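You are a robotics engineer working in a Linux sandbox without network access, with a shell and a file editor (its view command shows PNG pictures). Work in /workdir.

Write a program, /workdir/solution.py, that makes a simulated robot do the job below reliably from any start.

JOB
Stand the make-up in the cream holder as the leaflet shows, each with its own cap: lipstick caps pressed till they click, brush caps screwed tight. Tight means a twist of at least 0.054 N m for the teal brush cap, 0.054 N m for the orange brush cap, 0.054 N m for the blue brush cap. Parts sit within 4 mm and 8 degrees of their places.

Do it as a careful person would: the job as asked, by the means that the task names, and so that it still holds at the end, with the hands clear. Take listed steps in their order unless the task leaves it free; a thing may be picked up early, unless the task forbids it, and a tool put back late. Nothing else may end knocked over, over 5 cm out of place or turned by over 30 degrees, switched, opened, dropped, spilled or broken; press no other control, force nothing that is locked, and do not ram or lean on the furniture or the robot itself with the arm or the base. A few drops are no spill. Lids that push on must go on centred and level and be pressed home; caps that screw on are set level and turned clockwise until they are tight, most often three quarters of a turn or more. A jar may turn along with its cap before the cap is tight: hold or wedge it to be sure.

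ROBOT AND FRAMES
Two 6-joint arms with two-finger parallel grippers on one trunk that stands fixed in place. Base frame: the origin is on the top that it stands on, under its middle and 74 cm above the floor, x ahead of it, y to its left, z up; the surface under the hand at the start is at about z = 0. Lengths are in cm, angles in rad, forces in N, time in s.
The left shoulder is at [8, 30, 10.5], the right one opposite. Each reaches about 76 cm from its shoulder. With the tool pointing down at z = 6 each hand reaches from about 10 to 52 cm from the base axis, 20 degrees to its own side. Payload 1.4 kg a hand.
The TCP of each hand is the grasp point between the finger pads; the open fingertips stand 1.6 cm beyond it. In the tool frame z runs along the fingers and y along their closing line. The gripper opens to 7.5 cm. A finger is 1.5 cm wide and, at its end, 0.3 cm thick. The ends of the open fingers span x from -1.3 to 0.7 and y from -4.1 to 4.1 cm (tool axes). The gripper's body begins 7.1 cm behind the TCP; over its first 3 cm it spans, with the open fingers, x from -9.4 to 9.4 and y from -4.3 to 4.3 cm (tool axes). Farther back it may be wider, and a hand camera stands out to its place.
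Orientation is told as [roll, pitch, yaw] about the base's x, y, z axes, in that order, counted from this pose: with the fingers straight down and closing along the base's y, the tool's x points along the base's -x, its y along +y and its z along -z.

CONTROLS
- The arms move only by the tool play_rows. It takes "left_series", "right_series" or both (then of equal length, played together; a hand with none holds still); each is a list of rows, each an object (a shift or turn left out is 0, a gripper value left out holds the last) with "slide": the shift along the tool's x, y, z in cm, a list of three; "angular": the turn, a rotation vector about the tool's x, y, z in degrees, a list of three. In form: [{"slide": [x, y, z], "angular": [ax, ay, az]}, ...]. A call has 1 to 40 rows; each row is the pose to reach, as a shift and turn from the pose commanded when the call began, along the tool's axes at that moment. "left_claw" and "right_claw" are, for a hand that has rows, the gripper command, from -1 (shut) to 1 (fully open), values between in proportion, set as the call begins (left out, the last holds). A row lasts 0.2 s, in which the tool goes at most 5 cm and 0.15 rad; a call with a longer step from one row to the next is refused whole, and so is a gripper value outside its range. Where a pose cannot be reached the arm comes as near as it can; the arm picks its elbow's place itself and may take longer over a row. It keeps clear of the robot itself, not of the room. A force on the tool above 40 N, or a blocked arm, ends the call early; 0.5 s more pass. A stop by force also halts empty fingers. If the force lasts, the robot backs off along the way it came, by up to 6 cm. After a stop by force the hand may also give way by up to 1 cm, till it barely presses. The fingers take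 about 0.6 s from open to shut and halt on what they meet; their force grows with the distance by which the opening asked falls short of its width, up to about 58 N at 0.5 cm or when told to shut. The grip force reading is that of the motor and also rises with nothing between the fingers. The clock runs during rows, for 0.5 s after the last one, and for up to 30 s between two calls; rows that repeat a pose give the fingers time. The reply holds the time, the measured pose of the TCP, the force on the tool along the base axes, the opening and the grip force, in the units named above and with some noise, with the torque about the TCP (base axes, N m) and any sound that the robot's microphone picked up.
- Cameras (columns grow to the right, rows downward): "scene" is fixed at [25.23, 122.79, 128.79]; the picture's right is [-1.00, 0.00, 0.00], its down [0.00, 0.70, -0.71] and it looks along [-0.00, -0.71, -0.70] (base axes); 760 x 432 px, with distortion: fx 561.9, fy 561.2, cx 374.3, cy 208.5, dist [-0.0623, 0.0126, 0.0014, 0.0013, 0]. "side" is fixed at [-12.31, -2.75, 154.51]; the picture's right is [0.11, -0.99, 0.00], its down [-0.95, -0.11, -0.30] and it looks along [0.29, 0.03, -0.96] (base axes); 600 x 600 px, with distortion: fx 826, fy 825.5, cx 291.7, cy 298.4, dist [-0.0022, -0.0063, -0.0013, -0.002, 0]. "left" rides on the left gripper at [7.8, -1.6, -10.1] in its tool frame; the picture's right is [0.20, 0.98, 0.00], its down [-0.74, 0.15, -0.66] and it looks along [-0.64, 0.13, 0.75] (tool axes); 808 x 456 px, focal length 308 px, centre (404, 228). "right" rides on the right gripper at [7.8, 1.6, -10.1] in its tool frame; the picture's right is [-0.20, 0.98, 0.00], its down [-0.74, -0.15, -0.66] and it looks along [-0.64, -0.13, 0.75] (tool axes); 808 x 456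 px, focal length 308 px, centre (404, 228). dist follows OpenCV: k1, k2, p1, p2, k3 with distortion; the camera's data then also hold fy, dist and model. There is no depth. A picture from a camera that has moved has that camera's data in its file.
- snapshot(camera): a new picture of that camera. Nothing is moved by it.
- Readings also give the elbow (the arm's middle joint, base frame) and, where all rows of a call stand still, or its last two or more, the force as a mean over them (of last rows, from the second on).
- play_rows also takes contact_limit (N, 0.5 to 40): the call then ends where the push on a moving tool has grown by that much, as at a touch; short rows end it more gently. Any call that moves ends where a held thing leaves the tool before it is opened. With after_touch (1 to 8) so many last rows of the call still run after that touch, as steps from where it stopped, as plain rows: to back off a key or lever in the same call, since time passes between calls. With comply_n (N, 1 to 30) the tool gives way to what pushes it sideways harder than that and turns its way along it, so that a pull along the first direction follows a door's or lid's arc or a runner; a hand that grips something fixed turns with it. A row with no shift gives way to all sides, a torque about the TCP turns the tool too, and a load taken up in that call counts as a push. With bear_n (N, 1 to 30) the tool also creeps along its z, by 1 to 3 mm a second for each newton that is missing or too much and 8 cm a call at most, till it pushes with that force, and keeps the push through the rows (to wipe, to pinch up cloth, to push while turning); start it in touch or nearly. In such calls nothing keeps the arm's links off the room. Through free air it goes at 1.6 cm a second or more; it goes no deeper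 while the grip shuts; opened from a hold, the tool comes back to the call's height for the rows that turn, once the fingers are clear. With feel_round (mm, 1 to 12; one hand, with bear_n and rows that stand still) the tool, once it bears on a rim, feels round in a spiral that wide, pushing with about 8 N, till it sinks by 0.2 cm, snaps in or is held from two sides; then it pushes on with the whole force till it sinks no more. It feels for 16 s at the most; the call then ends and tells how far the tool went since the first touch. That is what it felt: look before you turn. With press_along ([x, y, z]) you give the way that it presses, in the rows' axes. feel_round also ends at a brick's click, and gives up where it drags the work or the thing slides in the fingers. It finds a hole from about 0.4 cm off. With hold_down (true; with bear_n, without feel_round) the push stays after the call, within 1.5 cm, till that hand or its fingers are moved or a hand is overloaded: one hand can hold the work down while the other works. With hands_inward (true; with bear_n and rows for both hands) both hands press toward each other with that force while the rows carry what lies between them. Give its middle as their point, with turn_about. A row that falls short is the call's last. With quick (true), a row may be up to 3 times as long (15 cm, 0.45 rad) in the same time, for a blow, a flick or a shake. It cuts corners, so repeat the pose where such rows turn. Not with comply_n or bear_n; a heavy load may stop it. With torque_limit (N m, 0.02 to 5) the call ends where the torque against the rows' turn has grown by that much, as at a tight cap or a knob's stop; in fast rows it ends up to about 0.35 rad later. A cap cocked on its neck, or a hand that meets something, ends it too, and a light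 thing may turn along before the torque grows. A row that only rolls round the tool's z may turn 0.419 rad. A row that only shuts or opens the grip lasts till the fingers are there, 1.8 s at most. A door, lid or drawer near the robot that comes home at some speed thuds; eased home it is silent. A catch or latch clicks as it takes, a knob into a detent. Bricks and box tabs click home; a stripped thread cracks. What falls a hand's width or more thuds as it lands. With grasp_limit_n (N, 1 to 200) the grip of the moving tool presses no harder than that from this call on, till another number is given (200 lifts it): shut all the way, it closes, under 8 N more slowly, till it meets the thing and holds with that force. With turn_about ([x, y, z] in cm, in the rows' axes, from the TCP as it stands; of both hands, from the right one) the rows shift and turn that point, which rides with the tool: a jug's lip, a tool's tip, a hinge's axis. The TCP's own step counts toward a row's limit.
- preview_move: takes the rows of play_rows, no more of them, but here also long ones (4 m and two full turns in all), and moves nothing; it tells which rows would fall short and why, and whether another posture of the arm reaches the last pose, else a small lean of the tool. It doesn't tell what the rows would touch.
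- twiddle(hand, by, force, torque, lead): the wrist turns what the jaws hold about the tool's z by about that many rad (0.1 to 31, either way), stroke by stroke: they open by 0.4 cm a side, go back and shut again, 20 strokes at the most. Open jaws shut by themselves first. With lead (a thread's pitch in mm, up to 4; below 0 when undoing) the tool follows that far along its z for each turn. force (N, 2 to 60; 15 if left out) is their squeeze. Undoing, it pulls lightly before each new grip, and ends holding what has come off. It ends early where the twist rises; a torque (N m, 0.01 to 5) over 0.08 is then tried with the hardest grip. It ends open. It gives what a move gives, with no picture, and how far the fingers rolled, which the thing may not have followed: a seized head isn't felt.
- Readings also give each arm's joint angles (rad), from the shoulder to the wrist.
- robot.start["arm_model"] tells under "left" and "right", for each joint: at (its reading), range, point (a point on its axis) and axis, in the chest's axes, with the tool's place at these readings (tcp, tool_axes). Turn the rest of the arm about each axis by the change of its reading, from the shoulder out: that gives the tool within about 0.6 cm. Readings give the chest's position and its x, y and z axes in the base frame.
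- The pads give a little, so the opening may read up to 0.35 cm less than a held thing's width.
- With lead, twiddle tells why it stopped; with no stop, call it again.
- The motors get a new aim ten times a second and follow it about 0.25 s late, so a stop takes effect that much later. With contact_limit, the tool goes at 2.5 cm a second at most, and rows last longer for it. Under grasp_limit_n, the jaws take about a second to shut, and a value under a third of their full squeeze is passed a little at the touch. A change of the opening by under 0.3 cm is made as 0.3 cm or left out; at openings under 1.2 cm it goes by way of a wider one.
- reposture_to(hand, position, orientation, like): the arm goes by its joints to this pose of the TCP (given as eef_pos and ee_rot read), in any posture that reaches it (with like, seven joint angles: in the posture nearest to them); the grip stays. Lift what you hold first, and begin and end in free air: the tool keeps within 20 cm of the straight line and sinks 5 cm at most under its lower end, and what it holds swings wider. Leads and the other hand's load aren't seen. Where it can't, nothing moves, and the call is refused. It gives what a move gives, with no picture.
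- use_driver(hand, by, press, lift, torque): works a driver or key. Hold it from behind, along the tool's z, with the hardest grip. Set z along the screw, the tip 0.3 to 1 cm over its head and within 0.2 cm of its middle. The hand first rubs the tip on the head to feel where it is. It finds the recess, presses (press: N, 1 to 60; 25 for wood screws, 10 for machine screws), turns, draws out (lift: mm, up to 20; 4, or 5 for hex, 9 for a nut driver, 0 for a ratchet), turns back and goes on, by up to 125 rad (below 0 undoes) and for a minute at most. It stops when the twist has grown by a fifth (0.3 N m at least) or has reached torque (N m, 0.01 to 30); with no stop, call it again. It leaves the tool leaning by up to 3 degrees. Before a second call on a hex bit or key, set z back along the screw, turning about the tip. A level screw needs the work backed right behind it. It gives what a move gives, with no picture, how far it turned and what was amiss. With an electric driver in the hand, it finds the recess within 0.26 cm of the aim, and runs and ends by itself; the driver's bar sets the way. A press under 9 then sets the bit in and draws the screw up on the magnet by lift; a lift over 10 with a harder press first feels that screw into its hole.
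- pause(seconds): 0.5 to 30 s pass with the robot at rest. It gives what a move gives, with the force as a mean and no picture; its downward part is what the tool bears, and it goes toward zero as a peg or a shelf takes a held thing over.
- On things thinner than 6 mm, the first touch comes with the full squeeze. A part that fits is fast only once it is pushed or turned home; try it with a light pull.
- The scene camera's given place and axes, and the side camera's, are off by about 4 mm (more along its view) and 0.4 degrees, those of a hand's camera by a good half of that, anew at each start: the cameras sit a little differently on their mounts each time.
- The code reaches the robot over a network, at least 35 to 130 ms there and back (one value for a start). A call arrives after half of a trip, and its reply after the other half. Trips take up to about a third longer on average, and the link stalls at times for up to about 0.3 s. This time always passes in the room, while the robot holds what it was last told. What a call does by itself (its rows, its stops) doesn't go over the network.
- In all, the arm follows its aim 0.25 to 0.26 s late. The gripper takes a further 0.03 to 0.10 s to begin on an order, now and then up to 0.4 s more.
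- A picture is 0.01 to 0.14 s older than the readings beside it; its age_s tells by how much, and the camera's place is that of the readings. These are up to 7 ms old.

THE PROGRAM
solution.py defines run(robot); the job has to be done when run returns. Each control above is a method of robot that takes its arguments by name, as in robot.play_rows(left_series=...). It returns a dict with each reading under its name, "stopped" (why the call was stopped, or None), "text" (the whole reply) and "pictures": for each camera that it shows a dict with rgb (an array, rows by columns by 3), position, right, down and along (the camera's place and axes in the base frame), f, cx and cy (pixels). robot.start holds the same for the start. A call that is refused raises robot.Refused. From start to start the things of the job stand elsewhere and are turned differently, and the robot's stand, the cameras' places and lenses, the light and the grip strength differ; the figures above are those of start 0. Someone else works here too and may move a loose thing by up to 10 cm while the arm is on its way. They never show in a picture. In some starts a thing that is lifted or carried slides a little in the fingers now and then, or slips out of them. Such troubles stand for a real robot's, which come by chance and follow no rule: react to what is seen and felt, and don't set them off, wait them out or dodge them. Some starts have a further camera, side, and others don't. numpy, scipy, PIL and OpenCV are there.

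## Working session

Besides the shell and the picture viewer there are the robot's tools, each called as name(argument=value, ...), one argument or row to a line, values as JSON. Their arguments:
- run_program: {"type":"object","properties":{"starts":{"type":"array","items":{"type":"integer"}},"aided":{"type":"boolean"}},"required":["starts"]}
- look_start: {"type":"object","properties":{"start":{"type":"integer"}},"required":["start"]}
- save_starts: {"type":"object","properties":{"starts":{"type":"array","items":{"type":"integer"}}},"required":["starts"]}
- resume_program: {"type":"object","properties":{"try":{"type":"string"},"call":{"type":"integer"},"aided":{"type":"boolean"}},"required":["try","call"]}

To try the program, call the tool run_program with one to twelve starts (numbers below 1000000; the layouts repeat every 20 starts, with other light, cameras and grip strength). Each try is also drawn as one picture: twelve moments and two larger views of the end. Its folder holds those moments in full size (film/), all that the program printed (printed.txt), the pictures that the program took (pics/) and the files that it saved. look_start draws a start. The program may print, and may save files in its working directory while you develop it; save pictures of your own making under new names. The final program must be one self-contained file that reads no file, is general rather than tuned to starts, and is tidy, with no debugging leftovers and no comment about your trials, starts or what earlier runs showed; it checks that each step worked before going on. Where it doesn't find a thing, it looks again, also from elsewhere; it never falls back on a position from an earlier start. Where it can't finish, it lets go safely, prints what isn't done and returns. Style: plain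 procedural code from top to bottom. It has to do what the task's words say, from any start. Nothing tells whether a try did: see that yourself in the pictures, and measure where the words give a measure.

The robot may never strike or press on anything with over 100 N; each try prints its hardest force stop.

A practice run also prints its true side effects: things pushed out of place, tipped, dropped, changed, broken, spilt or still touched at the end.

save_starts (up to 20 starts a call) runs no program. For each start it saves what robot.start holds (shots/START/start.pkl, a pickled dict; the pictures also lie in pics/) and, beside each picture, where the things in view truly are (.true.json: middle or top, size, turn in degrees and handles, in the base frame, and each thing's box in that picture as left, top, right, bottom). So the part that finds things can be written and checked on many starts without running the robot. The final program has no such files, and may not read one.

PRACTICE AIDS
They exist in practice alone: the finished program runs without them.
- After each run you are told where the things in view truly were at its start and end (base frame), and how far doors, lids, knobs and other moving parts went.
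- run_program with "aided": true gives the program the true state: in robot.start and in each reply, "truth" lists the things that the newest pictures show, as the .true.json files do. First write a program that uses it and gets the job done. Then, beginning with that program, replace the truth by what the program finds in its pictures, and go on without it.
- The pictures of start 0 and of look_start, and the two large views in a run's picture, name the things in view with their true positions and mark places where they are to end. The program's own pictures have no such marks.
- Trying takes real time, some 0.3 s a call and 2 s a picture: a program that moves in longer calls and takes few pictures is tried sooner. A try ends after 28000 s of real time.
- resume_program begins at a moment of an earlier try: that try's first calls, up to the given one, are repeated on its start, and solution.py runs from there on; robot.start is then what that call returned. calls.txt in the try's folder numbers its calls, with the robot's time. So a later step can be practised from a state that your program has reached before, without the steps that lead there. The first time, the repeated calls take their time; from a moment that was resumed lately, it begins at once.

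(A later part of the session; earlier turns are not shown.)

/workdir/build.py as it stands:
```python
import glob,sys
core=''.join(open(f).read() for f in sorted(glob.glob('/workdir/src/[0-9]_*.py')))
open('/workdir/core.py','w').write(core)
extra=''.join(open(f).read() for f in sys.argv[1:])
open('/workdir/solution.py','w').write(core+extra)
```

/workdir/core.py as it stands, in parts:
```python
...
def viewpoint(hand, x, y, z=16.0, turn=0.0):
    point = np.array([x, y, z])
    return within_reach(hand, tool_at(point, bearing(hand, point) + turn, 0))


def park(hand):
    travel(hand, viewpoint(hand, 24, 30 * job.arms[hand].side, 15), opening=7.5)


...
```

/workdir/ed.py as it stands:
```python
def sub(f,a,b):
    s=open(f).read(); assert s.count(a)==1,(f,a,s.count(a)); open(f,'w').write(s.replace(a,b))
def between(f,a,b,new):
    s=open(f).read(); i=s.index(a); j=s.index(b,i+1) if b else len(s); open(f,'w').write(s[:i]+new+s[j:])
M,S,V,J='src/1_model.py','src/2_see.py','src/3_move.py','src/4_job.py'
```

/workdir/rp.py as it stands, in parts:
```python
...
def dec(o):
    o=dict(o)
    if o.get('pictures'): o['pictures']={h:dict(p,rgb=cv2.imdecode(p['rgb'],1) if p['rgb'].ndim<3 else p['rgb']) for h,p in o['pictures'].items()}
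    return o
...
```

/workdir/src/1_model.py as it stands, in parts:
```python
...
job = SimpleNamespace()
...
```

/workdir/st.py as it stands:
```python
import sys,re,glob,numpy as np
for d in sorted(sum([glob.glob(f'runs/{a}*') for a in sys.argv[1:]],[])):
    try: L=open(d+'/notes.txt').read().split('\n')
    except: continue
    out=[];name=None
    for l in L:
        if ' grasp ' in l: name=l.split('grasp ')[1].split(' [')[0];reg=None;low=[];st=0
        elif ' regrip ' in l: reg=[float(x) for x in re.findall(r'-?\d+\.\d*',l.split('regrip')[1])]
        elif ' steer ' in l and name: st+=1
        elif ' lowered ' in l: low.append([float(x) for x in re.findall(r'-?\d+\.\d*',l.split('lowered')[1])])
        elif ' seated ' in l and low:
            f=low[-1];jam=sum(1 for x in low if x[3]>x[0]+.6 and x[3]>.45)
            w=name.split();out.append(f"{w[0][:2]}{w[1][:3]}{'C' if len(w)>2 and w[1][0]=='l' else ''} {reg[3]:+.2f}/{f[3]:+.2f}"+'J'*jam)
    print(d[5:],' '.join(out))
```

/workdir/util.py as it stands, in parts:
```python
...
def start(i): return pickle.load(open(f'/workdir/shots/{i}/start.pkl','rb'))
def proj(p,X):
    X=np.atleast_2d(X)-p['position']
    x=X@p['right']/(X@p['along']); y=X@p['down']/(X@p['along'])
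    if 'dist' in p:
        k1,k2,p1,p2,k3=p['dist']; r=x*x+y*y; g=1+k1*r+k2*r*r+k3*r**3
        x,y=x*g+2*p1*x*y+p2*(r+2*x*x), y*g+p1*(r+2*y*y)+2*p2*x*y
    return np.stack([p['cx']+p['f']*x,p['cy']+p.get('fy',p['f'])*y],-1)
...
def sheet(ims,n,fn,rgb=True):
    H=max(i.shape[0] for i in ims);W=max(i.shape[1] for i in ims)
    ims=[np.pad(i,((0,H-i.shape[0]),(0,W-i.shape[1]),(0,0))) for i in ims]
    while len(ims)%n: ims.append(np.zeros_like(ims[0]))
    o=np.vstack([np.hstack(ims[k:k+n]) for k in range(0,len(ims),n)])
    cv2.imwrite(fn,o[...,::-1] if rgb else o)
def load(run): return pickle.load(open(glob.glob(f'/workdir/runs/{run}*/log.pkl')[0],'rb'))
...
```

run_program(
  starts=[8,13,23,44,125,346],
)

```text
start 8: the program ran to its end; ended at 1014 s after 604 calls; force stops 0; side effects: none; picture: runs/020_start8/film.png
truly, at the start (base frame, cm): cream make-up holder middle [26.2, -12.2, 1.5], turned 99.0 degrees; red lipstick middle [28.5, 3.9, 3.6], turned -87.0 degrees; pink lipstick middle [27.8, 14.6, 3.6], turned -87.0 degrees; purple lipstick middle [28.1, 9.3, 3.6], turned -87.0 degrees; teal nail varnish middle [37.1, 9.8, 2.6], turned -97.0 degrees; orange lip gloss middle [37.4, 4.4, 3.7], turned -85.0 degrees; blue nail varnish middle [36.8, 15.2, 2.6], turned -73.0 degrees; red lipstick cap middle [24.8, -34.2, 2.5], turned 87.0 degrees; purple lipstick cap middle [25.1, -28.8, 2.5], turned 87.0 degrees; teal brush cap middle [33.5, -40.0, 5.7], turned 87.0 degrees; orange brush cap middle [34.1, -29.3, 4.6], turned 87.0 degrees; blue brush cap middle [33.8, -34.7, 5.7], turned 87.0 degrees; grey cap tray middle [29.3, -34.4, 2.5], turned -93.0 degrees; purple pyjama t-shirt middle [29.3, 36.1, 3.0], its own corners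 (two of the hem, then the upper outer ends) [[38.6, 29.9, 0.6], [23.0, 27.4, 0.6], [27.1, 30.3, 1.9], [36.9, 39.2, 0.5]], the middle of its top edge [21.7, 37.9, 0.5], 22% lying open; white laundry basket middle [29.3, 34.2, 3.0], turned 0.0 degrees; blue make-up tray middle [32.6, 9.5, 0.7], turned -87.0 degrees
truly, at the end (base frame, cm): cream make-up holder middle [26.2, -12.2, 1.5], turned 99.0 degrees; red lipstick middle [29.8, -17.1, 4.4], turned -101.0 degrees; pink lipstick middle [28.9, -11.8, 4.4], turned -128.0 degrees; purple lipstick middle [28.1, -6.4, 4.4], turned -102.0 degrees; teal nail varnish middle [24.5, -18.0, 3.4], turned -172.0 degrees; orange lip gloss middle [23.6, -12.6, 4.5], turned -172.0 degrees; blue nail varnish middle [22.7, -7.3, 3.4], turned -172.0 degrees; red lipstick cap middle [29.8, -17.1, 6.1], turned 128.0 degrees; pink lipstick cap middle [28.9, -11.8, 6.1], turned 154.0 degrees; purple lipstick cap middle [28.1, -6.4, 6.1], turned 130.0 degrees; teal brush cap middle [24.5, -18.0, 5.3], turned -41.0 degrees; orange brush cap middle [23.6, -12.6, 6.4], turned -51.0 degrees; blue brush cap middle [22.7, -7.3, 5.3], turned -31.0 degrees; purple pyjama t-shirt middle [29.3, 36.1, 3.0], its own corners (two of the hem, then the upper outer ends) [[38.6, 29.9, 0.6], [23.0, 27.4, 0.6], [27.1, 30.3, 1.9], [36.9, 39.2, 0.5]], the middle of its top edge [21.7, 37.9, 0.5], 22% lying open; white laundry basket middle [29.3, 34.2, 3.0], turned 0.0 degrees; grey cap tray middle [29.3, -34.4, 2.5], turned -93.0 degrees
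All done.

start 13: the program ran to its end; ended at 1097 s after 629 calls; force stops 0; side effects: none; picture: runs/020_start13/film.png
truly, at the start (base frame, cm): cream make-up holder middle [31.0, -5.1, 1.5], turned -161.0 degrees; red lipstick middle [24.0, 10.8, 3.6], turned -98.0 degrees; pink lipstick middle [25.4, 21.5, 3.6], turned -98.0 degrees; purple lipstick middle [24.7, 16.2, 3.6], turned -98.0 degrees; teal nail varnish middle [33.6, 15.0, 2.6], turned -108.0 degrees; orange lip gloss middle [32.9, 9.6, 3.7], turned -96.0 degrees; blue nail varnish middle [34.4, 20.3, 2.6], turned -84.0 degrees; red lipstick cap middle [27.3, -25.3, 2.5], turned 90.0 degrees; pink lipstick cap middle [27.3, -30.7, 2.5], turned 90.0 degrees; purple lipstick cap middle [27.3, -19.9, 2.5], turned 90.0 degrees; teal brush cap middle [36.3, -30.7, 5.7], turned 90.0 degrees; orange brush cap middle [36.3, -19.9, 4.6], turned 90.0 degrees; blue brush cap middle [36.3, -25.3, 5.7], turned 90.0 degrees; grey cap tray middle [31.8, -25.3, 2.5], turned -90.0 degrees; white laundry basket middle [29.3, 44.2, 3.0], turned 0.0 degrees; blue make-up tray middle [29.2, 15.6, 0.7], turned -98.0 degrees
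truly, at the end (base frame, cm): cream make-up holder middle [30.9, -5.1, 1.5], turned -161.0 degrees; red lipstick middle [35.2, -0.7, 4.4], turned -99.0 degrees; pink lipstick middle [30.1, -2.4, 4.4], turned -127.0 degrees; purple lipstick middle [24.9, -4.1, 4.4], turned -121.0 degrees; teal nail varnish middle [36.9, -5.9, 3.4], turned -161.0 degrees; orange lip gloss middle [31.8, -7.6, 4.5], turned -163.0 degrees; blue nail varnish middle [26.6, -9.3, 3.4], turned -162.0 degrees; red lipstick cap middle [35.2, -0.7, 6.1], turned 122.0 degrees; pink lipstick cap middle [30.1, -2.4, 6.1], turned 125.0 degrees; purple lipstick cap middle [24.9, -4.1, 6.1], turned 119.0 degrees; teal brush cap middle [36.9, -5.9, 5.3], turned -52.0 degrees; orange brush cap middle [31.8, -7.6, 6.4], turned -71.0 degrees; blue brush cap middle [26.6, -9.3, 5.3], turned -57.0 degrees; grey cap tray middle [31.8, -25.3, 2.5], turned -90.0 degrees; white laundry basket middle [29.3, 44.2, 3.0], turned 0.0 degrees; purple pyjama t-shirt middle [29.3, 46.1, 3.0], its own corners (two of the hem, then the upper outer ends) [[38.6, 39.9, 0.6], [23.0, 37.4, 0.6], [27.1, 40.3, 1.9], [36.9, 49.2, 0.5]], the middle of its top edge [21.7, 47.9, 0.5], 22% lying open
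All done.

start 23: the program ran to its end; ended at 1055 s after 634 calls; force stops 0; side effects: none; picture: runs/020_start23/film.png
truly, at the start (base frame, cm): cream make-up holder middle [37.4, -7.2, 1.5], turned 88.0 degrees; red lipstick middle [34.2, 7.9, 3.6], turned -92.0 degrees; pink lipstick middle [34.5, 18.7, 3.6], turned -92.0 degrees; purple lipstick middle [34.3, 13.3, 3.6], turned -92.0 degrees; teal nail varnish middle [43.3, 13.0, 2.6], turned -102.0 degrees; orange lip gloss middle [43.2, 7.6, 3.7], turned -90.0 degrees; blue nail varnish middle [43.5, 18.4, 2.6], turned -78.0 degrees; red lipstick cap middle [25.4, -27.8, 2.5], turned 91.0 degrees; pink lipstick cap middle [25.5, -33.2, 2.5], turned 91.0 degrees; purple lipstick cap middle [25.3, -22.4, 2.5], turned 91.0 degrees; teal brush cap middle [34.5, -33.0, 5.7], turned 91.0 degrees; orange brush cap middle [34.3, -22.2, 4.6], turned 91.0 degrees; blue brush cap middle [34.4, -27.6, 5.7], turned 91.0 degrees; grey cap tray middle [29.9, -27.7, 2.5], turned -89.0 degrees; white laundry basket middle [34.3, 39.2, 3.0], turned 0.0 degrees; purple pyjama t-shirt middle [34.3, 41.1, 3.0], its own corners (two of the hem, then the upper outer ends) [[43.6, 34.9, 0.6], [28.0, 32.4, 0.6], [32.1, 35.3, 1.9], [41.9, 44.2, 0.5]], the middle of its top edge [26.7, 42.9, 0.5], 22% lying open
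truly, at the end (base frame, cm): cream make-up holder middle [37.4, -7.1, 1.5], turned 88.0 degrees; red lipstick middle [39.9, -12.7, 4.4], turned -89.0 degrees; pink lipstick middle [40.2, -7.2, 4.4], turned -86.0 degrees; purple lipstick middle [40.4, -1.8, 4.4], turned -104.0 degrees; teal nail varnish middle [34.6, -12.5, 3.4], turned 176.0 degrees; orange lip gloss middle [34.8, -7.1, 4.5], turned 175.0 degrees; blue nail varnish middle [34.9, -1.7, 3.4], turned 176.0 degrees; red lipstick cap middle [39.9, -12.7, 6.1], turned 112.0 degrees; pink lipstick cap middle [40.2, -7.2, 6.1], turned 134.0 degrees; purple lipstick cap middle [40.4, -1.8, 6.1], turned 112.0 degrees; teal brush cap middle [34.6, -12.5, 5.3], turned -54.0 degrees; orange brush cap middle [34.8, -7.1, 6.4], turned -68.0 degrees; blue brush cap middle [34.9, -1.7, 5.3], turned -52.0 degrees; grey cap tray middle [29.9, -27.7, 2.5], turned -89.0 degrees; purple pyjama t-shirt middle [34.3, 41.1, 3.0], its own corners (two of the hem, then the upper outer ends) [[43.6, 34.9, 0.6], [28.0, 32.4, 0.6], [32.1, 35.3, 1.9], [41.9, 44.2, 0.5]], the middle of its top edge [26.7, 42.9, 0.5], 22% lying open; white laundry basket middle [34.3, 39.2, 3.0], turned 0.0 degrees
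The pink lipstick has been moved.
All done.

start 44: the program ran to its end; ended at 1076 s after 638 calls; force stops 0; side effects: none; picture: runs/020_start44/film.png
truly, at the start (base frame, cm): cream make-up holder middle [32.1, -2.5, 1.5], turned -73.0 degrees; red lipstick middle [29.1, 13.5, 3.6], turned -89.0 degrees; pink lipstick middle [28.8, 24.3, 3.6], turned -89.0 degrees; purple lipstick middle [28.9, 18.9, 3.6], turned -89.0 degrees; teal nail varnish middle [37.9, 19.1, 2.6], turned -99.0 degrees; orange lip gloss middle [38.1, 13.7, 3.7], turned -87.0 degrees; blue nail varnish middle [37.8, 24.5, 2.6], turned -75.0 degrees; red lipstick cap middle [27.9, -24.1, 2.5], turned 91.0 degrees; pink lipstick cap middle [28.0, -29.5, 2.5], turned 91.0 degrees; purple lipstick cap middle [27.9, -18.7, 2.5], turned 91.0 degrees; teal brush cap middle [37.0, -29.4, 5.7], turned 91.0 degrees; orange brush cap middle [36.9, -18.6, 4.6], turned 91.0 degrees; blue brush cap middle [36.9, -24.0, 5.7], turned 91.0 degrees; grey cap tray middle [32.4, -24.0, 2.5], turned -89.0 degrees; blue make-up tray middle [33.4, 19.0, 0.7], turned -89.0 degrees; white laundry basket middle [29.3, 44.2, 3.0], turned 0.0 degrees
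truly, at the end (base frame, cm): cream make-up holder middle [32.1, -2.5, 1.5], turned -74.0 degrees; red lipstick middle [27.9, 1.9, 4.4], turned -104.0 degrees; pink lipstick middle [29.4, -3.2, 4.4], turned -146.0 degrees; purple lipstick middle [31.0, -8.4, 4.4], turned -118.0 degrees; teal nail varnish middle [33.0, 3.4, 3.4], turned -166.0 degrees; orange lip gloss middle [34.6, -1.8, 4.5], turned -166.0 degrees; blue nail varnish middle [36.1, -6.9, 3.4], turned -166.0 degrees; red lipstick cap middle [27.9, 1.9, 6.1], turned 130.0 degrees; pink lipstick cap middle [29.4, -3.2, 6.1], turned 122.0 degrees; purple lipstick cap middle [31.0, -8.4, 6.1], turned 104.0 degrees; teal brush cap middle [33.0, 3.4, 5.3], turned -102.0 degrees; orange brush cap middle [34.6, -1.8, 6.4], turned -67.0 degrees; blue brush cap middle [36.1, -6.9, 5.3], turned -69.0 degrees; grey cap tray middle [32.4, -24.0, 2.5], turned -89.0 degrees; blue make-up tray middle [33.4, 19.0, 0.7], turned -89.0 degrees; white laundry basket middle [29.3, 44.2, 3.0], turned 0.0 degrees
All done.

start 125: the program ran to its end; ended at 1015 s after 620 calls; force stops 0; side effects: none; picture: runs/020_start125/film.png
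truly, at the start (base frame, cm): cream make-up holder middle [26.7, -3.4, 1.5], turned 16.0 degrees; red lipstick middle [25.0, 10.7, 3.6], turned -88.0 degrees; pink lipstick middle [24.6, 21.5, 3.6], turned -88.0 degrees; purple lipstick middle [24.8, 16.1, 3.6], turned -88.0 degrees; teal nail varnish middle [33.8, 16.4, 2.6], turned -98.0 degrees; orange lip gloss middle [34.0, 11.0, 3.7], turned -86.0 degrees; blue nail varnish middle [33.6, 21.8, 2.6], turned -74.0 degrees; red lipstick cap middle [26.4, -23.5, 2.5], turned 84.0 degrees; pink lipstick cap middle [25.9, -28.9, 2.5], turned 84.0 degrees; purple lipstick cap middle [27.0, -18.2, 2.5], turned 84.0 degrees; teal brush cap middle [34.8, -29.9, 5.7], turned 84.0 degrees; orange brush cap middle [36.0, -19.1, 4.6], turned 84.0 degrees; blue brush cap middle [35.4, -24.5, 5.7], turned 84.0 degrees; grey cap tray middle [30.9, -24.0, 2.5], turned -96.0 degrees; blue make-up tray middle [29.3, 16.2, 0.7], turned -88.0 degrees; white laundry basket middle [29.3, 44.2, 3.0], turned 0.0 degrees
truly, at the end (base frame, cm): cream make-up holder middle [26.7, -3.4, 1.5], turned 16.0 degrees; red lipstick middle [22.3, -7.5, 4.4], turned -109.0 degrees; pink lipstick middle [27.5, -6.1, 4.4], turned -123.0 degrees; purple lipstick middle [32.7, -4.6, 4.4], turned -104.0 degrees; teal nail varnish middle [20.8, -2.4, 3.4], turned -166.0 degrees; orange lip gloss middle [26.0, -0.9, 4.5], turned -166.0 degrees; blue nail varnish middle [31.2, 0.6, 3.4], turned -164.0 degrees; red lipstick cap middle [22.3, -7.5, 6.1], turned 120.0 degrees; pink lipstick cap middle [27.5, -6.1, 6.1], turned 111.0 degrees; purple lipstick cap middle [32.7, -4.6, 6.1], turned 98.0 degrees; teal brush cap middle [20.8, -2.4,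 5.3], turned -39.0 degrees; orange brush cap middle [26.0, -0.9, 6.4], turned -63.0 degrees; blue brush cap middle [31.2, 0.6, 5.3], turned -57.0 degrees; grey cap tray middle [30.9, -24.0, 2.5], turned -96.0 degrees; white laundry basket middle [29.3, 44.2, 3.0], turned 0.0 degrees; purple pyjama t-shirt middle [29.3, 46.1, 3.0], its own corners (two of the hem, then the upper outer ends) [[38.6, 39.9, 0.6], [23.0, 37.4, 0.6], [27.1, 40.3, 1.9], [36.9, 49.2, 0.5]], the middle of its top edge [21.7, 47.9, 0.5], 22% lying open
All done.

start 346: the program ran to its end; ended at 1052 s after 621 calls; force stops 0; side effects: none; picture: runs/020_start346/film.png
truly, at the start (base frame, cm): cream make-up holder middle [35.3, -1.8, 1.5], turned 117.0 degrees; red lipstick middle [27.3, 14.3, 3.6], turned -90.0 degrees; pink lipstick middle [27.3, 25.1, 3.6], turned -90.0 degrees; purple lipstick middle [27.3, 19.7, 3.6], turned -90.0 degrees; teal nail varnish middle [36.3, 19.7, 2.6], turned -100.0 degrees; orange lip gloss middle [36.3, 14.3, 3.7], turned -88.0 degrees; blue nail varnish middle [36.3, 25.1, 2.6], turned -76.0 degrees; red lipstick cap middle [27.3, -25.3, 2.5], turned 90.0 degrees; pink lipstick cap middle [27.3, -30.7, 2.5], turned 90.0 degrees; purple lipstick cap middle [27.3, -19.9, 2.5], turned 90.0 degrees; teal brush cap middle [36.3, -30.7, 5.7], turned 90.0 degrees; orange brush cap middle [36.3, -19.9, 4.6], turned 90.0 degrees; blue brush cap middle [36.3, -25.3, 5.7], turned 90.0 degrees; grey cap tray middle [31.8, -25.3, 2.5], turned -90.0 degrees; blue make-up tray middle [31.8, 19.7, 0.7], turned -90.0 degrees; white laundry basket middle [29.3, 44.2, 3.0], turned 0.0 degrees
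truly, at the end (base frame, cm): cream make-up holder middle [35.3, -1.8, 1.5], turned 117.0 degrees; red lipstick middle [40.2, -5.3, 4.4], turned -98.0 degrees; pink lipstick middle [37.9, -0.5, 4.4], turned -91.0 degrees; purple lipstick middle [35.5, 4.4, 4.4], turned -108.0 degrees; teal nail varnish middle [35.4, -7.8, 3.4], turned -154.0 degrees; orange lip gloss middle [33.0, -2.9, 4.5], turned -155.0 degrees; blue nail varnish middle [30.6, 1.9, 3.4], turned -155.0 degrees; red lipstick cap middle [40.2, -5.3, 6.1], turned 113.0 degrees; pink lipstick cap middle [37.9, -0.5, 6.1], turned 134.0 degrees; purple lipstick cap middle [35.5, 4.4, 6.1], turned 113.0 degrees; teal brush cap middle [35.4, -7.8, 5.3], turned -53.0 degrees; orange brush cap middle [33.0, -2.9, 6.4], turned -65.0 degrees; blue brush cap middle [30.6, 1.9, 5.3], turned -93.0 degrees; grey cap tray middle [31.8, -25.3, 2.5], turned -90.0 degrees; blue make-up tray middle [31.8, 19.7, 0.7], turned -90.0 degrees; white laundry basket middle [29.3, 44.2, 3.0], turned 0.0 degrees
All done.
```

```bash
cd /workdir && cp solution.py good20.py && python st.py 020; grep -c wiggled runs/020*/notes.txt; grep -h "TROUBLE\|WRONG\|in seat" runs/020*/notes.txt | cut -c1-150; grep -h "REPLY" runs/020*/notes.txt | sed -E 's/^\[[0-9]+\] //; s/[0-9.-]+/N/g' | cut -c1-130 | sort | uniq -c | sort -rn | head -20
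```

```text
020_start125 tebot -0.24/+0.05JJ blbot -0.16/-0.04 orbot -0.22/-0.02 tebru -0.24/-0.03 blbru -0.28/+0.09 orbru -0.38/+0.10 relip -0.04/-0.04 pilip +0.28/+0.05 pulip +0.14/+0.16 relipC +0.19/-0.26 pilipC +0.01/-0.14 pulipC -0.13/-0.09
020_start13 tebot -0.19/-0.00 blbot -0.18/-0.03 orbot -0.19/-0.12 tebru -0.15/-0.06 blbru -0.21/-0.02 orbru -0.09/-0.09 relip +0.00/-0.05 pilip +0.17/+0.09 pulip +0.11/+0.00 relipC +0.21/-0.21 pilipC +0.00/+0.04 pulipC -0.01/-0.14
020_start23 tebot -0.14/-0.08 blbot -0.29/+0.26 orbot -0.03/-0.08 tebru -0.11/+0.11 blbru -0.20/+0.02 orbru -0.10/+0.00 relip -0.10/+0.10 pilip +0.17/+0.13 pulip +0.13/+0.02 relipC +0.24/-0.27 pilipC -0.12/-0.08 pulipC -0.08/-0.02
020_start346 tebot -0.17/-0.02 blbot -0.17/-0.05 orbot +0.00/-0.11 tebru +0.16/-0.12 blbru -0.35/+0.08 orbru -0.31/+0.05 relip -0.01/-0.03 pilip +0.15/+0.08 pulip +0.25/+0.02 relipC +0.15/-0.18 pilipC -0.05/-0.06 pulipC -0.17/-0.13J
020_start44 tebot -0.04/-0.05 blbot -0.11/+0.20 orbot +0.30/-0.07 tebru -0.17/+0.14 blbru -0.08/+0.01 orbru -0.13/+0.06 relip +0.14/+0.01 pilip +0.17/+0.05 pulip +0.11/+0.00 relipC +0.11/-0.08 pilipC -0.07/-0.10 pulipC +0.28/-0.24
020_start8 tebot -0.12/+0.27 blbot -0.38/+0.00 orbot +0.04/-0.05 tebru -0.05/-0.04 blbru -0.10/+0.07 orbru -0.29/+0.01 relip -0.02/-0.01 pilip +0.23/-0.04 pulip +0.12/+0.02 relipC +0.12/-0.21 pilipC -0.08/-0.14 pulipC -0.20/+0.16
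runs/020_start125/notes.txt:0
runs/020_start13/notes.txt:0
runs/020_start23/notes.txt:0
runs/020_start346/notes.txt:0
runs/020_start44/notes.txt:0
runs/020_start8/notes.txt:0
[123] WRONG COLOUR pink lipstick
[341] WRONG COLOUR pink lipstick
[443] WRONG COLOUR red lipstick
[89] WRONG COLOUR red lipstick cap
[351] WRONG COLOUR pink lipstick
[372] WRONG COLOUR purple lipstick
[374] WRONG COLOUR purple lipstick
[376] WRONG COLOUR red lipstick
[402] WRONG COLOUR red lipstick
[404] WRONG COLOUR red lipstick
[418] WRONG COLOUR red lipstick
[420] WRONG COLOUR red lipstick
[422] WRONG COLOUR red lipstick
[436] WRONG COLOUR red lipstick
[438] WRONG COLOUR red lipstick
[452] WRONG COLOUR red lipstick
[452] WRONG COLOUR purple lipstick
[454] WRONG COLOUR red lipstick
[464] WRONG COLOUR pink lipstick
[430] WRONG COLOUR pink lipstick
     29 REPLY play_rows stopped in row N (right hand): the torque grew by the amount asked; the commanded pose is now the measured one ['s
     18 REPLY play_rows None ['heard: snap']
      1 REPLY play_rows None ['the left forearm leant on something, up to N N']
```

```bash
cd /workdir && grep -B7 -A4 "forearm" runs/020*/notes.txt | sed -E 's/ (tebot|tebru|blbot|blbru|relip|pilip|pulip|relid|pilid|pulid):[0-9.]+//g' | cut -c6-170; grep -l "leant" runs/*/notes.txt; grep -h "leant" runs/*/notes.txt | cut -c1-120; sed -n 13,36p runs/020_start125/notes.txt | grep -v look | cut -c1-140
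```

```text
020_start8/notes.txt-[39] steer [0.19 0.04 0.02] 0.4
020_start8/notes.txt-[41]    look l [-0.11 -0.04  0.  ] [-0.   0.  -0.1] hohol:0.94
020_start8/notes.txt-[41] steer [ 0.33  0.23 -0.19] 0.6
020_start8/notes.txt-[43]    look l [ 0.22  0.07 -0.01] [ 0.  -0.1  0.3] hohol:0.97
020_start8/notes.txt-[43] steer [ 0.01 -0.03  0.18] 0.7
020_start8/notes.txt-[45]    look l [-0.1  -0.05 -0.06] [ 0.1  0.  -0.1] hohol:0.99
020_start8/notes.txt-[45] lowered 0.92 [-0.05 -0.05  0.58] lean 0.3 F[0.9, -1.4, 0.0] M[-0.01, 0.02, -0.02] w2.77 g15.9
020_start8/notes.txt:[46] REPLY play_rows None ['the left forearm leant on something, up to 4 N']
020_start8/notes.txt-[47]    look l [-0.01 -0.04  0.05] [-0.1 -0.  -0. ] hohol:0.96
020_start8/notes.txt-[47] lowered -0.7 [-0.13 -0.07  0.27] lean 0.7 F[1.6, -1.0, 0.4] M[-0.06, 0.01, -0.02] w2.77 g16.9
020_start8/notes.txt-[50]    look l [0.03 0.06 0.03] [0.  0.  0.1] hohol:0.99
020_start8/notes.txt-[50] seated 1.0 [-0.02 -0.01  0.04] lean 1.1
runs/020_start8/notes.txt
[46] REPLY play_rows None ['the left forearm leant on something, up to 4 N']
[33] grasp teal bottle [ 0.6 -6.6  8. ]
[37] steer [-0.14  0.17 -0.29] 0.9
[39] steer [-0.   -0.08  0.05] 0.5
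[40] grip F[0.0, 0.0, 0.1] M[0.01, 0.0, -0.02] w2.74 g18.6
[41] regrip 0.9 [ 0.06 -0.04 -0.24]
[47] steer [-0.04 -0.13  0.19] 0.7
[49] steer [ 0.31 -0.01 -0.01] 0.4
[51] steer [ 0.05 -0.09  0.02] 0.2
[53] lowered 1.08 [ 0.02 -0.23  1.77] lean 0.5 F[0.8, -0.9, 1.9] M[-0.01, 0.04, -0.01] w2.74 g18.7
[53] touch [-0.04  0.01  0.08]
```

```bash
cd /workdir && python - <<'E'
import pickle,numpy as np,cv2
from rp import dec
L=pickle.load(open('runs/020_start8/log.pkl','rb'))
for i in (44,46,48):
    o=L[i][2];print(i,{k:o[k] for k in o if k in('t','left_eef_pos','left_ee_rot','left_elbow','left_joint angles','right_eef_pos','right_ee_rot','right_elbow','right_wrist_force')})
a=dec(L[47][2])['pictures']['left']['rgb'];s=L[0][2]['pictures']['scene']['rgb']
cv2.imwrite('v/a.png',np.vstack([a,np.pad(s,((0,0),(0,48),(0,0)))])[...,::-1])
E
grep -n "grasp teal bottle" runs/020_start8/notes.txt; ls runs/020_start8/film | head -3
```

```text
44 {'t': 62.7, 'left_eef_pos': [24.55, -17.93, 6.2], 'left_ee_rot': [0.043, -0.383, -1.433], 'left_joint angles': [1.206, 0.815, 0.0, 0.935, 1.009, 1.529, -0.211], 'left_elbow': [13.6, 10.19, 28.62], 'right_eef_pos': [24.51, -30.45, 16.12], 'right_ee_rot': [-0.028, -0.021, 0.005], 'right_wrist_force': [0.2, 0.3, 0.0], 'right_elbow': [3.49, -29.98, 36.49]}
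46 {'t': 64.9, 'left_eef_pos': [24.58, -17.95, 5.85], 'left_ee_rot': [0.045, -0.387, -1.433], 'left_joint angles': [1.206, 0.808, 0.0, 0.963, 0.981, 1.529, -0.211], 'left_elbow': [13.49, 10.29, 28.7], 'right_eef_pos': [24.51, -30.45, 16.12], 'right_ee_rot': [-0.028, -0.021, 0.005], 'right_wrist_force': [-0.3, 0.9, -2.1], 'right_elbow': [3.49, -29.98, 36.49]}
48 {'t': 66.3, 'left_eef_pos': [24.63, -18.11, 5.81], 'left_ee_rot': [0.047, -0.394, -1.431], 'left_joint angles': [1.206, 0.808, 0.0, 0.965, 0.972, 1.531, -0.208], 'left_elbow': [13.49, 10.29, 28.7], 'right_eef_pos': [24.52, -30.46, 16.12], 'right_ee_rot': [-0.028, -0.023, 0.005], 'right_wrist_force': [0.1, -0.5, -0.6], 'right_elbow': [3.49, -29.98, 36.49]}
13:[25] grasp teal bottle [ 1.5 -6.5 20. ]
00_0s.png
01_37s.png
02_74s.png
```

View /workdir/v/a.png

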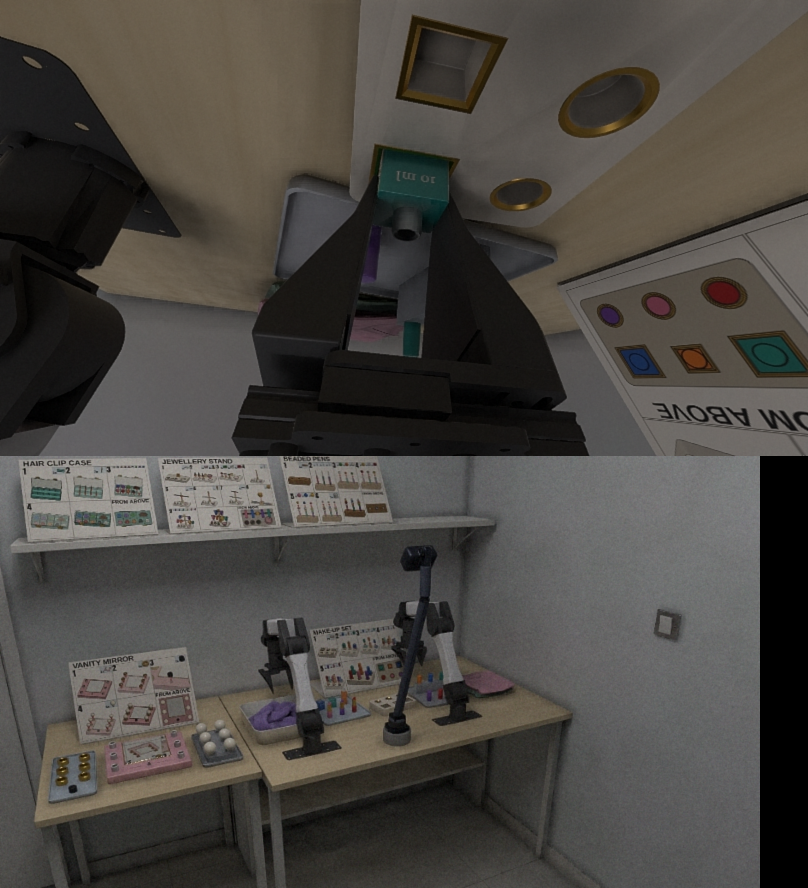

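```bash
cd /workdir && cat > t26.py <<'E'
import pickle,numpy as np,cv2,glob
from util import sheet
ims=[];C=[]
for f in sorted(glob.glob('shots/*/start.pkl')):
    s=pickle.load(open(f,'rb'))
    for n in ('scene','side'):
        p=s['pictures'].get(n)
        if p is None: continue
        R=np.array([p['right'],p['down'],p['along']]);P=np.array(p['position'])
        def pr(X):
            c=(np.array(X,float)-P)@R.T
            return cv2.projectPoints(c.reshape(-1,1,3),np.zeros(3),np.zeros(3),np.array([[p['f'],0,p['cx']],[0,p.get('fy',p['f']),p['cy']],[0,0,1]]),np.array(p.get('dist',[0]*5),float))[0].reshape(-1,2)
        u=pr([[0,0,28],[10,0,28]]);h,w=p['rgb'].shape[:2]
        if not(20<u[0,0]<w-20 and 20<u[0,1]<h-20): continue
        d=pr([[5,0,28],[5,0,38]]);t=(d[1]-d[0])/np.linalg.norm(d[1]-d[0]);e=u[1]-u[0];q=abs(t[0]*e[1]-t[1]*e[0])*min(1,np.linalg.norm(d[1]-d[0])/20)
        o=cv2.resize(np.clip(p['rgb']*(120/np.median(p['rgb'])),0,255).astype('uint8'),None,fx=3,fy=3,interpolation=cv2.INTER_CUBIC)
        for x in range(-5,21,5):
            for z in range(0,61,10):
                a=(pr([[x,0,z]])[0]*3).astype(int);cv2.circle(o,tuple(a),3,(255,0,0) if x==0 else (0,255,0) if x==10 else (255,255,0),-1)
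        c=(pr([[5,0,30]])[0]*3).astype(int);o=np.pad(o,((400,400),(400,400),(0,0)))[c[1]:c[1]+800,c[0]+150:c[0]+650].copy()
        cv2.putText(o,f.split('/')[1]+n,(5,25),0,.8,(255,255,0),2);C.append((q,o))
C.sort(key=lambda c:-c[0]);sheet([c[1] for c in C[:3]],3,'v/a.png')
E
python t26.py
```

```text
(no output)
```

View /workdir/v/a.png

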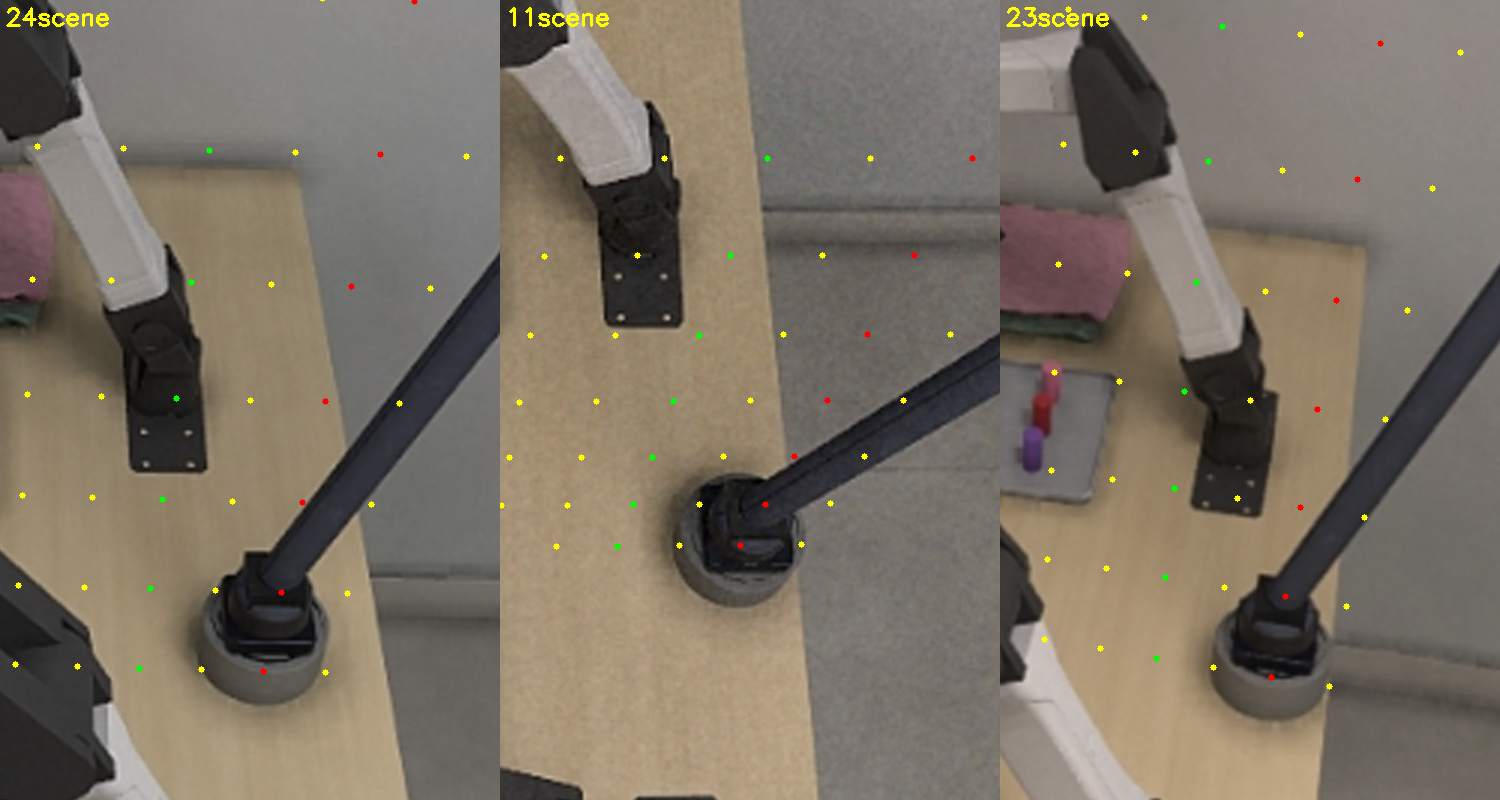

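```bash
cd /workdir && for r in runs/0*start4 runs/020_start44; do echo "$r: $(grep -h -i -o "left the tool[^;]*\|no longer[^;]*\|slipp[^;]*\|left the fingers\|thud" $r/printed.txt $r/notes.txt 2>/dev/null | sort | uniq -c | tr '\n' ' ' | cut -c1-200)"; done; grep -h -B3 -A2 -i "left the\|thud" runs/012_start4/notes.txt runs/010_start4/notes.txt | cut -c1-200 | head -30; grep -h "REPLY" runs/*/notes.txt | sed -E 's/^\[[0-9]+\] //; s/[0-9.-]+/N/g; s/(left|right) (hand|forearm)/H/' | cut -c1-110 | sort | uniq -c | sort -rn | head -14
```

```text
runs/005_start4: 
runs/006_start4: 
runs/007_start4: 
runs/008_start4: 
runs/009_start4: 
runs/010_start4:       2 left the tool 
runs/011_start4:       4 left the tool 
runs/012_start4:       4 left the tool 
runs/017_start4: 
runs/020_start44: 
[34] regrip 0.7522123893805309 [ 0.07 -0.04  0.07]
[36]    look l [-0.01  0.   -0.01] [-0.  0.  0.] tebot:0.76 blbot:0.71 orbot:0.74
[36] in hand [ 0.05 -0.04  0.1 ] [-0.8  1.1 -0. ]
[37] REPLY play_rows stopped in row 5 (left hand): the held thing left the tool; the commanded pose is now the measured one ['stopped in row 5 (left hand): the held thing left the tool; the commanded 
[37] TROUBLE teal bottle stopped in row 5 (left hand): the held thing left the tool; the commanded pose is now the measured one
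[40]    look l [0.03 0.02 0.09] [ 0.  -0.1  0.3] hohol:1.00 blbot:1.00 orbot:0.94
[40] grasp teal bottle [  0.4 -22.3  12. ]
--
[175] lowered -0.8 [ 0.   -0.06  0.11] lean 1.0 F[0.4, 2.1, 3.8] M[0.03, 0.03, -0.04] w1.79 g20.2
[178]    look r [ 1.18 -0.66 -0.37] [-0.6  0.1 -2.4] tebot:0.00 tebru:0.00 orbot:0.00 pilip:0.00 pulip:0.53
[178] steer [-2.02 -0.18 -1.31] 72.3
[179] REPLY play_rows stopped in row 9 (right hand): the held thing left the tool; the commanded pose is now the measured one ['stopped in row 9 (right hand): the held thing left the tool; the command
[180]    look r [0. 0. 0.] [0. 0. 0.] hohol:0.00 tebot:0.00 tebru:0.00 orbot:0.00 pilip:0.00 pulip:0.00
[180] steer [-1.84 -0.85 -1.09] 67.4
    142 REPLY play_rows stopped in row N (H): the torque grew by the amount asked; the commanded pose is now the measu
     96 REPLY play_rows None ['stops so far: N, the hardest at N N']
     89 REPLY play_rows None ['heard: snap']
     20 REPLY play_rows None ['H out of reach, approached as far as the arm can: row N (row N: joint N at its end (N i
     16 REPLY play_rows stopped in row N (H): the held thing left the tool; the commanded pose is now the measured one
      4 REPLY play_rows None ['H out of reach, approached as far as the arm can: row N (row N: joint N, N at its end (
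      2 REPLY twiddle None ['fingers rolled: N', 'strokes: N']
      2 REPLY play_rows stopped in row N (H): the force on the tool passed its limit at N N (the readings are from aft
      2 REPLY play_rows stopped in row N (H): the force on the tool changed by as much as was asked; the commanded pos
      1 REPLY play_rows None ['the H leant on something, up to N N']
      1 REPLY play_rows None ['H out of reach, approached as far as the arm can: row N (row N: the arm would meet the 
      1 REPLY play_rows None ["H out of reach, approached as far as the arm can: row N (row N: the arm can't take that
```

```bash
cd /workdir && grep -n "left the tool" runs/*/notes.txt | cut -c1-90 | awk -F: '{print $1,$3}' | sort | uniq | head -20; sed -n '/grasp teal bottle/,+14p' runs/012_start4/notes.txt | head -16 | cut -c1-150; echo; sed -n '/grasp teal bottle/,+16p' runs/017_start4/notes.txt | cut -c1-150; diff <(sed -n '/^def pick/,/^def /p' runs/012_start4/solution.py) <(sed -n '/^def pick/,/^def /p' runs/017_start4/solution.py) | head -50
```

```text
runs/010_start4/notes.txt [179] REPLY play_rows stopped in row 9 (right hand)
runs/011_start4/notes.txt <run_path>.Trouble
runs/011_start4/notes.txt [35] REPLY play_rows stopped in row 5 (left hand)
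runs/012_start4/notes.txt [37] REPLY play_rows stopped in row 5 (left hand)
runs/012_start4/notes.txt [37] TROUBLE teal bottle stopped in row 5 (left hand)
runs/013_start19/notes.txt [191] REPLY play_rows stopped in row 30 (left hand)
runs/013_start19/notes.txt [291] REPLY play_rows stopped in row 29 (right hand)
runs/013_start19/notes.txt [300] REPLY play_rows stopped in row 34 (right hand)
runs/013_start19/notes.txt [309] REPLY play_rows stopped in row 34 (right hand)
runs/013_start19/notes.txt [342] REPLY play_rows stopped in row 36 (right hand)
runs/013_start19/notes.txt [347] REPLY play_rows stopped in row 34 (right hand)
runs/013_start19/notes.txt [365] REPLY play_rows stopped in row 33 (right hand)
runs/013_start19/notes.txt [452] REPLY play_rows stopped in row 30 (left hand)
runs/013_start19/notes.txt [466] REPLY play_rows stopped in row 34 (left hand)
runs/013_start19/notes.txt [471] REPLY play_rows stopped in row 30 (left hand)
runs/013_start19/notes.txt [507] REPLY play_rows stopped in row 31 (left hand)
runs/013_start19/notes.txt [512] REPLY play_rows stopped in row 35 (left hand)
runs/013_start19/notes.txt [517] REPLY play_rows stopped in row 29 (left hand)
[22] grasp teal bottle [ 0.6 -7.6  4. ]
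[24]    look l [-0.03  0.02 -0.08] [ 0.   0.2 -0. ] tebot:0.89 blbot:0.77 orbot:0.82
[26]    look l [-0.01  0.02  0.02] [-0. -0. -0.] tebot:0.82 blbot:0.74 orbot:0.80
[26] steer [-0.01 -0.11  0.02] 0.3
[28]    look l [ 0.01  0.01 -0.04] [-0. -0. -0.] tebot:0.76 blbot:0.69 orbot:0.70
[28] steer [-0.07 -0.11  0.02] 0.3
[30]    look l [-0.03 -0.05  0.  ] [-0.   0.  -0.1] tebot:0.73 blbot:0.66 orbot:0.79
[30] steer [0.1  0.02 0.28] 0.4
[32]    look l [0.   0.01 0.02] [ 0.  -0.1 -0. ] tebot:0.76 blbot:0.66 orbot:0.77
[32] steer [0.06 0.08 0.1 ] 0.2
[33] grip 2.74 19.7
[34] regrip 0.7522123893805309 [ 0.07 -0.04  0.07]
[36]    look l [-0.01  0.   -0.01] [-0.  0.  0.] tebot:0.76 blbot:0.71 orbot:0.74
[36] in hand [ 0.05 -0.04  0.1 ] [-0.8  1.1 -0. ]
[37] REPLY play_rows stopped in row 5 (left hand): the held thing left the tool; the commanded pose is now the measured one ['stopped in row 5 (left h
[40] grasp teal bottle [  0.4 -22.3  12. ]

[23] grasp teal bottle [ 0.6 -7.4  4. ]
[25]    look l [ 0.   -0.02 -0.05] [-0.1  0.1 -0.1] tebot:0.96 blbot:0.86 orbot:0.93
[27]    look l [-0.01  0.05 -0.01] [ 0. -0. -0.] tebot:0.77 blbot:0.75 orbot:0.80
[27] steer [-0.21  0.11 -0.28] 0.7
[29]    look l [ 0.    0.03 -0.01] [-0.  -0.1 -0.1] tebot:0.71 blbot:0.65 orbot:0.77
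[29] steer [-0.07 -0.01 -0.01] 0.2
[30] grip F[1.8, 0.1, 0.8] M[-0.01, 0.01, 0.02] w2.74 g19.8
[31] regrip 0.7435897435897436 [ 0.04 -0.03 -0.25]
[33]    look l [ 0.01 -0.    0.04] [-0.1 -0.  -0. ] tebot:0.76 blbot:0.64 orbot:0.77
[35]    look l [-0.01  0.08 -0.13] [0.2 0.1 0.2] hohol:0.99 tebot:0.73 orbot:0.54 relid:0.68 pulid:0.90
[37]    look l [ 0.01 -0.01  0.05] [-0.1 -0.  -0.1] hohol:0.99 tebot:0.70 orbot:0.00 pulid:1.00
[37] steer [ 0.03  0.09 -0.23] 0.5
[39]    look l [-0.05 -0.06 -0.02] [-0.  -0.  -0.1] hohol:0.99 tebot:0.73 orbot:0.00
[39] steer [0.06 0.06 0.27] 0.6
[41]    look l [-0.02  0.01  0.  ] [ 0. -0. -0.] hohol:1.00 tebot:0.63 orbot:0.00
[41] lowered 0.83 [0.06 0.01 0.85] lean 0.3 F[0.8, -1.8, 0.3] M[0.02, 0.0, -0.02] w2.74 g19.8
[43]    look l [0.05 0.04 0.  ] [-0.  -0.1  0.1] hohol:0.98 tebot:0.65 orbot:0.44
2,4c2
<     heading, tilt = best_grasp(hand, thing)
<     above = thing.parts[-1].high - thing.pinch + 1.3
< 
---
>     """Take a standing thing by its upper part and lift it."""
8c6
<         return tool_at(apply(T, thing.pinch * UP) + height * UP, heading + turn, tilt)
---
>         return within_reach(hand, tool_at(apply(T, thing.pinch * UP) + height * UP, heading + turn, tilt))
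10,15c8,23
<     travel(hand, aim(above + 1.5), opening=thing.width + 2.4, grasp_limit_n=20)
<     look(hand)
<     glide(hand, within_reach(hand, aim(above)), pace=1)
<     steer(hand, lambda: within_reach(hand, aim(above)), PINCH, 0.25)
<     glide(hand, aim(0), pace=1, opening=thing.width + 1.8, contact_limit=12)
<     steer(hand, lambda: aim(0), PINCH, 0.1)
---
>     above = thing.high - thing.pinch + 1.3
>     for _ in range(4):
>         planned = where(thing.name)
>         heading, tilt = best_grasp(hand, thing)
>         travel(hand, aim(max(above + 1.5, 10.5 - planned[2, 3] - thing.pinch)), opening=thing.width + 1.8,
>                grasp_limit_n=20)
>         look(hand)
>         if not thing.match:
>             raise Trouble('it is not where it was')
>         change = difference(planned, where(thing.name))
>         if np.hypot(*change[:2]) < 1.2 and abs(change[5]) < 0.2:
>             break
>     glide(hand, aim(above), pace=1)
>     steer(hand, lambda: aim(above), PINCH, 0.3)
>     glide(hand, aim(0), pace=1, contact_limit=12)
>     steer(hand, lambda: aim(0), PINCH, 0.16)
16a25
>     thing.home = where(thing.name)
18c27
<     note('grip', job.arms[hand].opening, job.reply[hand + '_gripper_force'])
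---
>     note('grip', felt(hand))
24c33
<     glide(hand, raised(where(hand), 1.5 - min(part.low for part in thing.parts)), pace=1)
---
>     glide(hand, raised(where(hand), 1.5 - thing.low), pace=1)
26d34
<     note('in hand', difference(grip, inverse(where(hand)) @ where(thing.name))[:3].round(2), (job.state[thing.slot][3:] / DEG).round(1))
29c37
< def gap_of(thing, state=None):
---
> def insert(hand, thing):
```

```bash
cd /workdir && grep -B3 -A3 "^\[191\] REPLY\|^\[291\] REPLY" runs/013_start19/notes.txt | cut -c1-140; python - <<'E'
import pickle,numpy as np
for run,ids in (('012_start4',(35,37,38)),('013_start19',(191,))):
    L=pickle.load(open(f'runs/{run}/log.pkl','rb'))
    for i in ids:
        n,k,o=L[i];h='left'
        print(run,i,n,{a:(len(b) if isinstance(b,list) else b) for a,b in k.items()},o['t'],o[h+'_eef_pos'],o[h+'_gripper_width'],o[h+'_gripper_force'],o.get('heard'))
        if o.get('truth'):
            T=o['truth'];T=T.get('things',T) if isinstance(T,dict) else T
            print([(t['centre'],t['tilt']) for t in T if 'teal nail' in t['name']])
E
```

```text
[186] turned 120 664 False F[-3.2, -0.3, 2.2] M[-0.06, 0.02, 0.03] w1.42 g15.7
[189]    look l [ 0.04  0.13 -0.01] [0.  0.1 0.2] hohol:0.99 tebot:0.98 tebru:0.00 orbot:0.93 relip:0.81 pilip:0.80 pulip:0.77
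[189] steer [ 0.02 -0.15  0.31] 1.4
[191] REPLY play_rows stopped in row 30 (left hand): the held thing left the tool; the commanded pose is now the measured one ['stopped in r
[191] turned 98 763 True F[0.1, 0.2, -0.5] M[-0.05, -0.02, 0.01] w0.0 g0.1
[194]    look l [-0.01 -0.1   0.02] [-0.1 -0.1 -0.2] hohol:0.99 tebot:0.84 tebru:0.50 orbot:0.90 relip:0.81 pilip:0.85 pulip:0.78
[194] steer [0.39 0.   0.06] 1.5
--
[287] steer [ 0.11 -0.13 -0.42] 0.7
[289]    look r [ 0.02 -0.01 -0.02] [-0. -0. -0.] hohol:0.99 blbot:0.87 blbru:0.56
[289] steer [ 0.08 -0.07  0.1 ] 0.1
[291] REPLY play_rows stopped in row 29 (right hand): the held thing left the tool; the commanded pose is now the measured one ['stopped in 
[291] turned 94 692 True F[0.1, -0.1, -0.6] M[0.0, -0.06, 0.02] w0.0 g0.0
[294]    look r [ 0.04 -0.04 -0.03] [-0.1 -0.  -0.1] hohol:0.99 blbot:0.93 blbru:0.54
[294] steer [0.04 0.36 0.28] 1.3
012_start4 35 play_rows {'left_series': 3} 46.3 [37.91, 19.08, 5.22] 2.74 20.1 None
[([37.9, 19.1, 3.7], 0)]
012_start4 37 play_rows {'left_series': 21} 49.5 [37.66, 18.58, 12.93] 0.02 0.0 None
[([38.9, 19.3, 2.6], 0)]
012_start4 38 play_rows {'left_series': 2, 'left_claw': 1.0} 50.4 [37.67, 18.65, 13.96] 7.5 0.0 None
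[([38.9, 19.3, 2.6], 0)]
013_start19 191 play_rows {'left_series': 36, 'torque_limit': 0.08} 363.6 [42.2, 11.35, 7.18] 0.0 0.1 None
```

```bash
cd /workdir && python - <<'E'
from ed import *
sub(J,"viewpoint(hand, 24, 30 * job.arms[hand].side, 15)","viewpoint(hand, 24, 39 * job.arms[hand].side, 16)")
E
python build.py dbg.py; python -c "
import pickle
for r in ('017_start4','010_start4','012_start4'):
    L=pickle.load(open(f'runs/{r}/log.pkl','rb'))
    print(r,[(o['t'],o['left_eef_pos'][2],o['left_gripper_width']) for n,k,o in L[26:42] if n!='snapshot'])"
```

```text
017_start4 [(35.2, 7.53, 4.62), (37.8, 4.17, 4.62), (40.1, 3.98, 2.74), (41.7, 4.87, 2.74), (46.7, 10.93, 2.74), (48.8, 8.45, 2.74), (52.5, 7.98, 2.74), (55.1, 6.39, 2.74)]
010_start4 [(36.0, 7.25, 5.2), (38.4, 4.12, 4.5), (41.7, 3.85, 4.5), (45.0, 4.13, 4.5), (47.1, 4.13, 2.74), (48.5, 5.23, 2.74), (53.7, 9.86, 2.74), (55.5, 7.77, 2.74)]
012_start4 [(36.2, 4.17, 4.5), (39.5, 3.9, 4.5), (42.8, 4.06, 4.5), (44.9, 4.14, 2.74), (46.3, 5.22, 2.74), (49.5, 12.93, 0.02), (50.4, 13.96, 7.5), (51.8, 15.39, 7.5), (54.2, 8.68, 5.18)]
```

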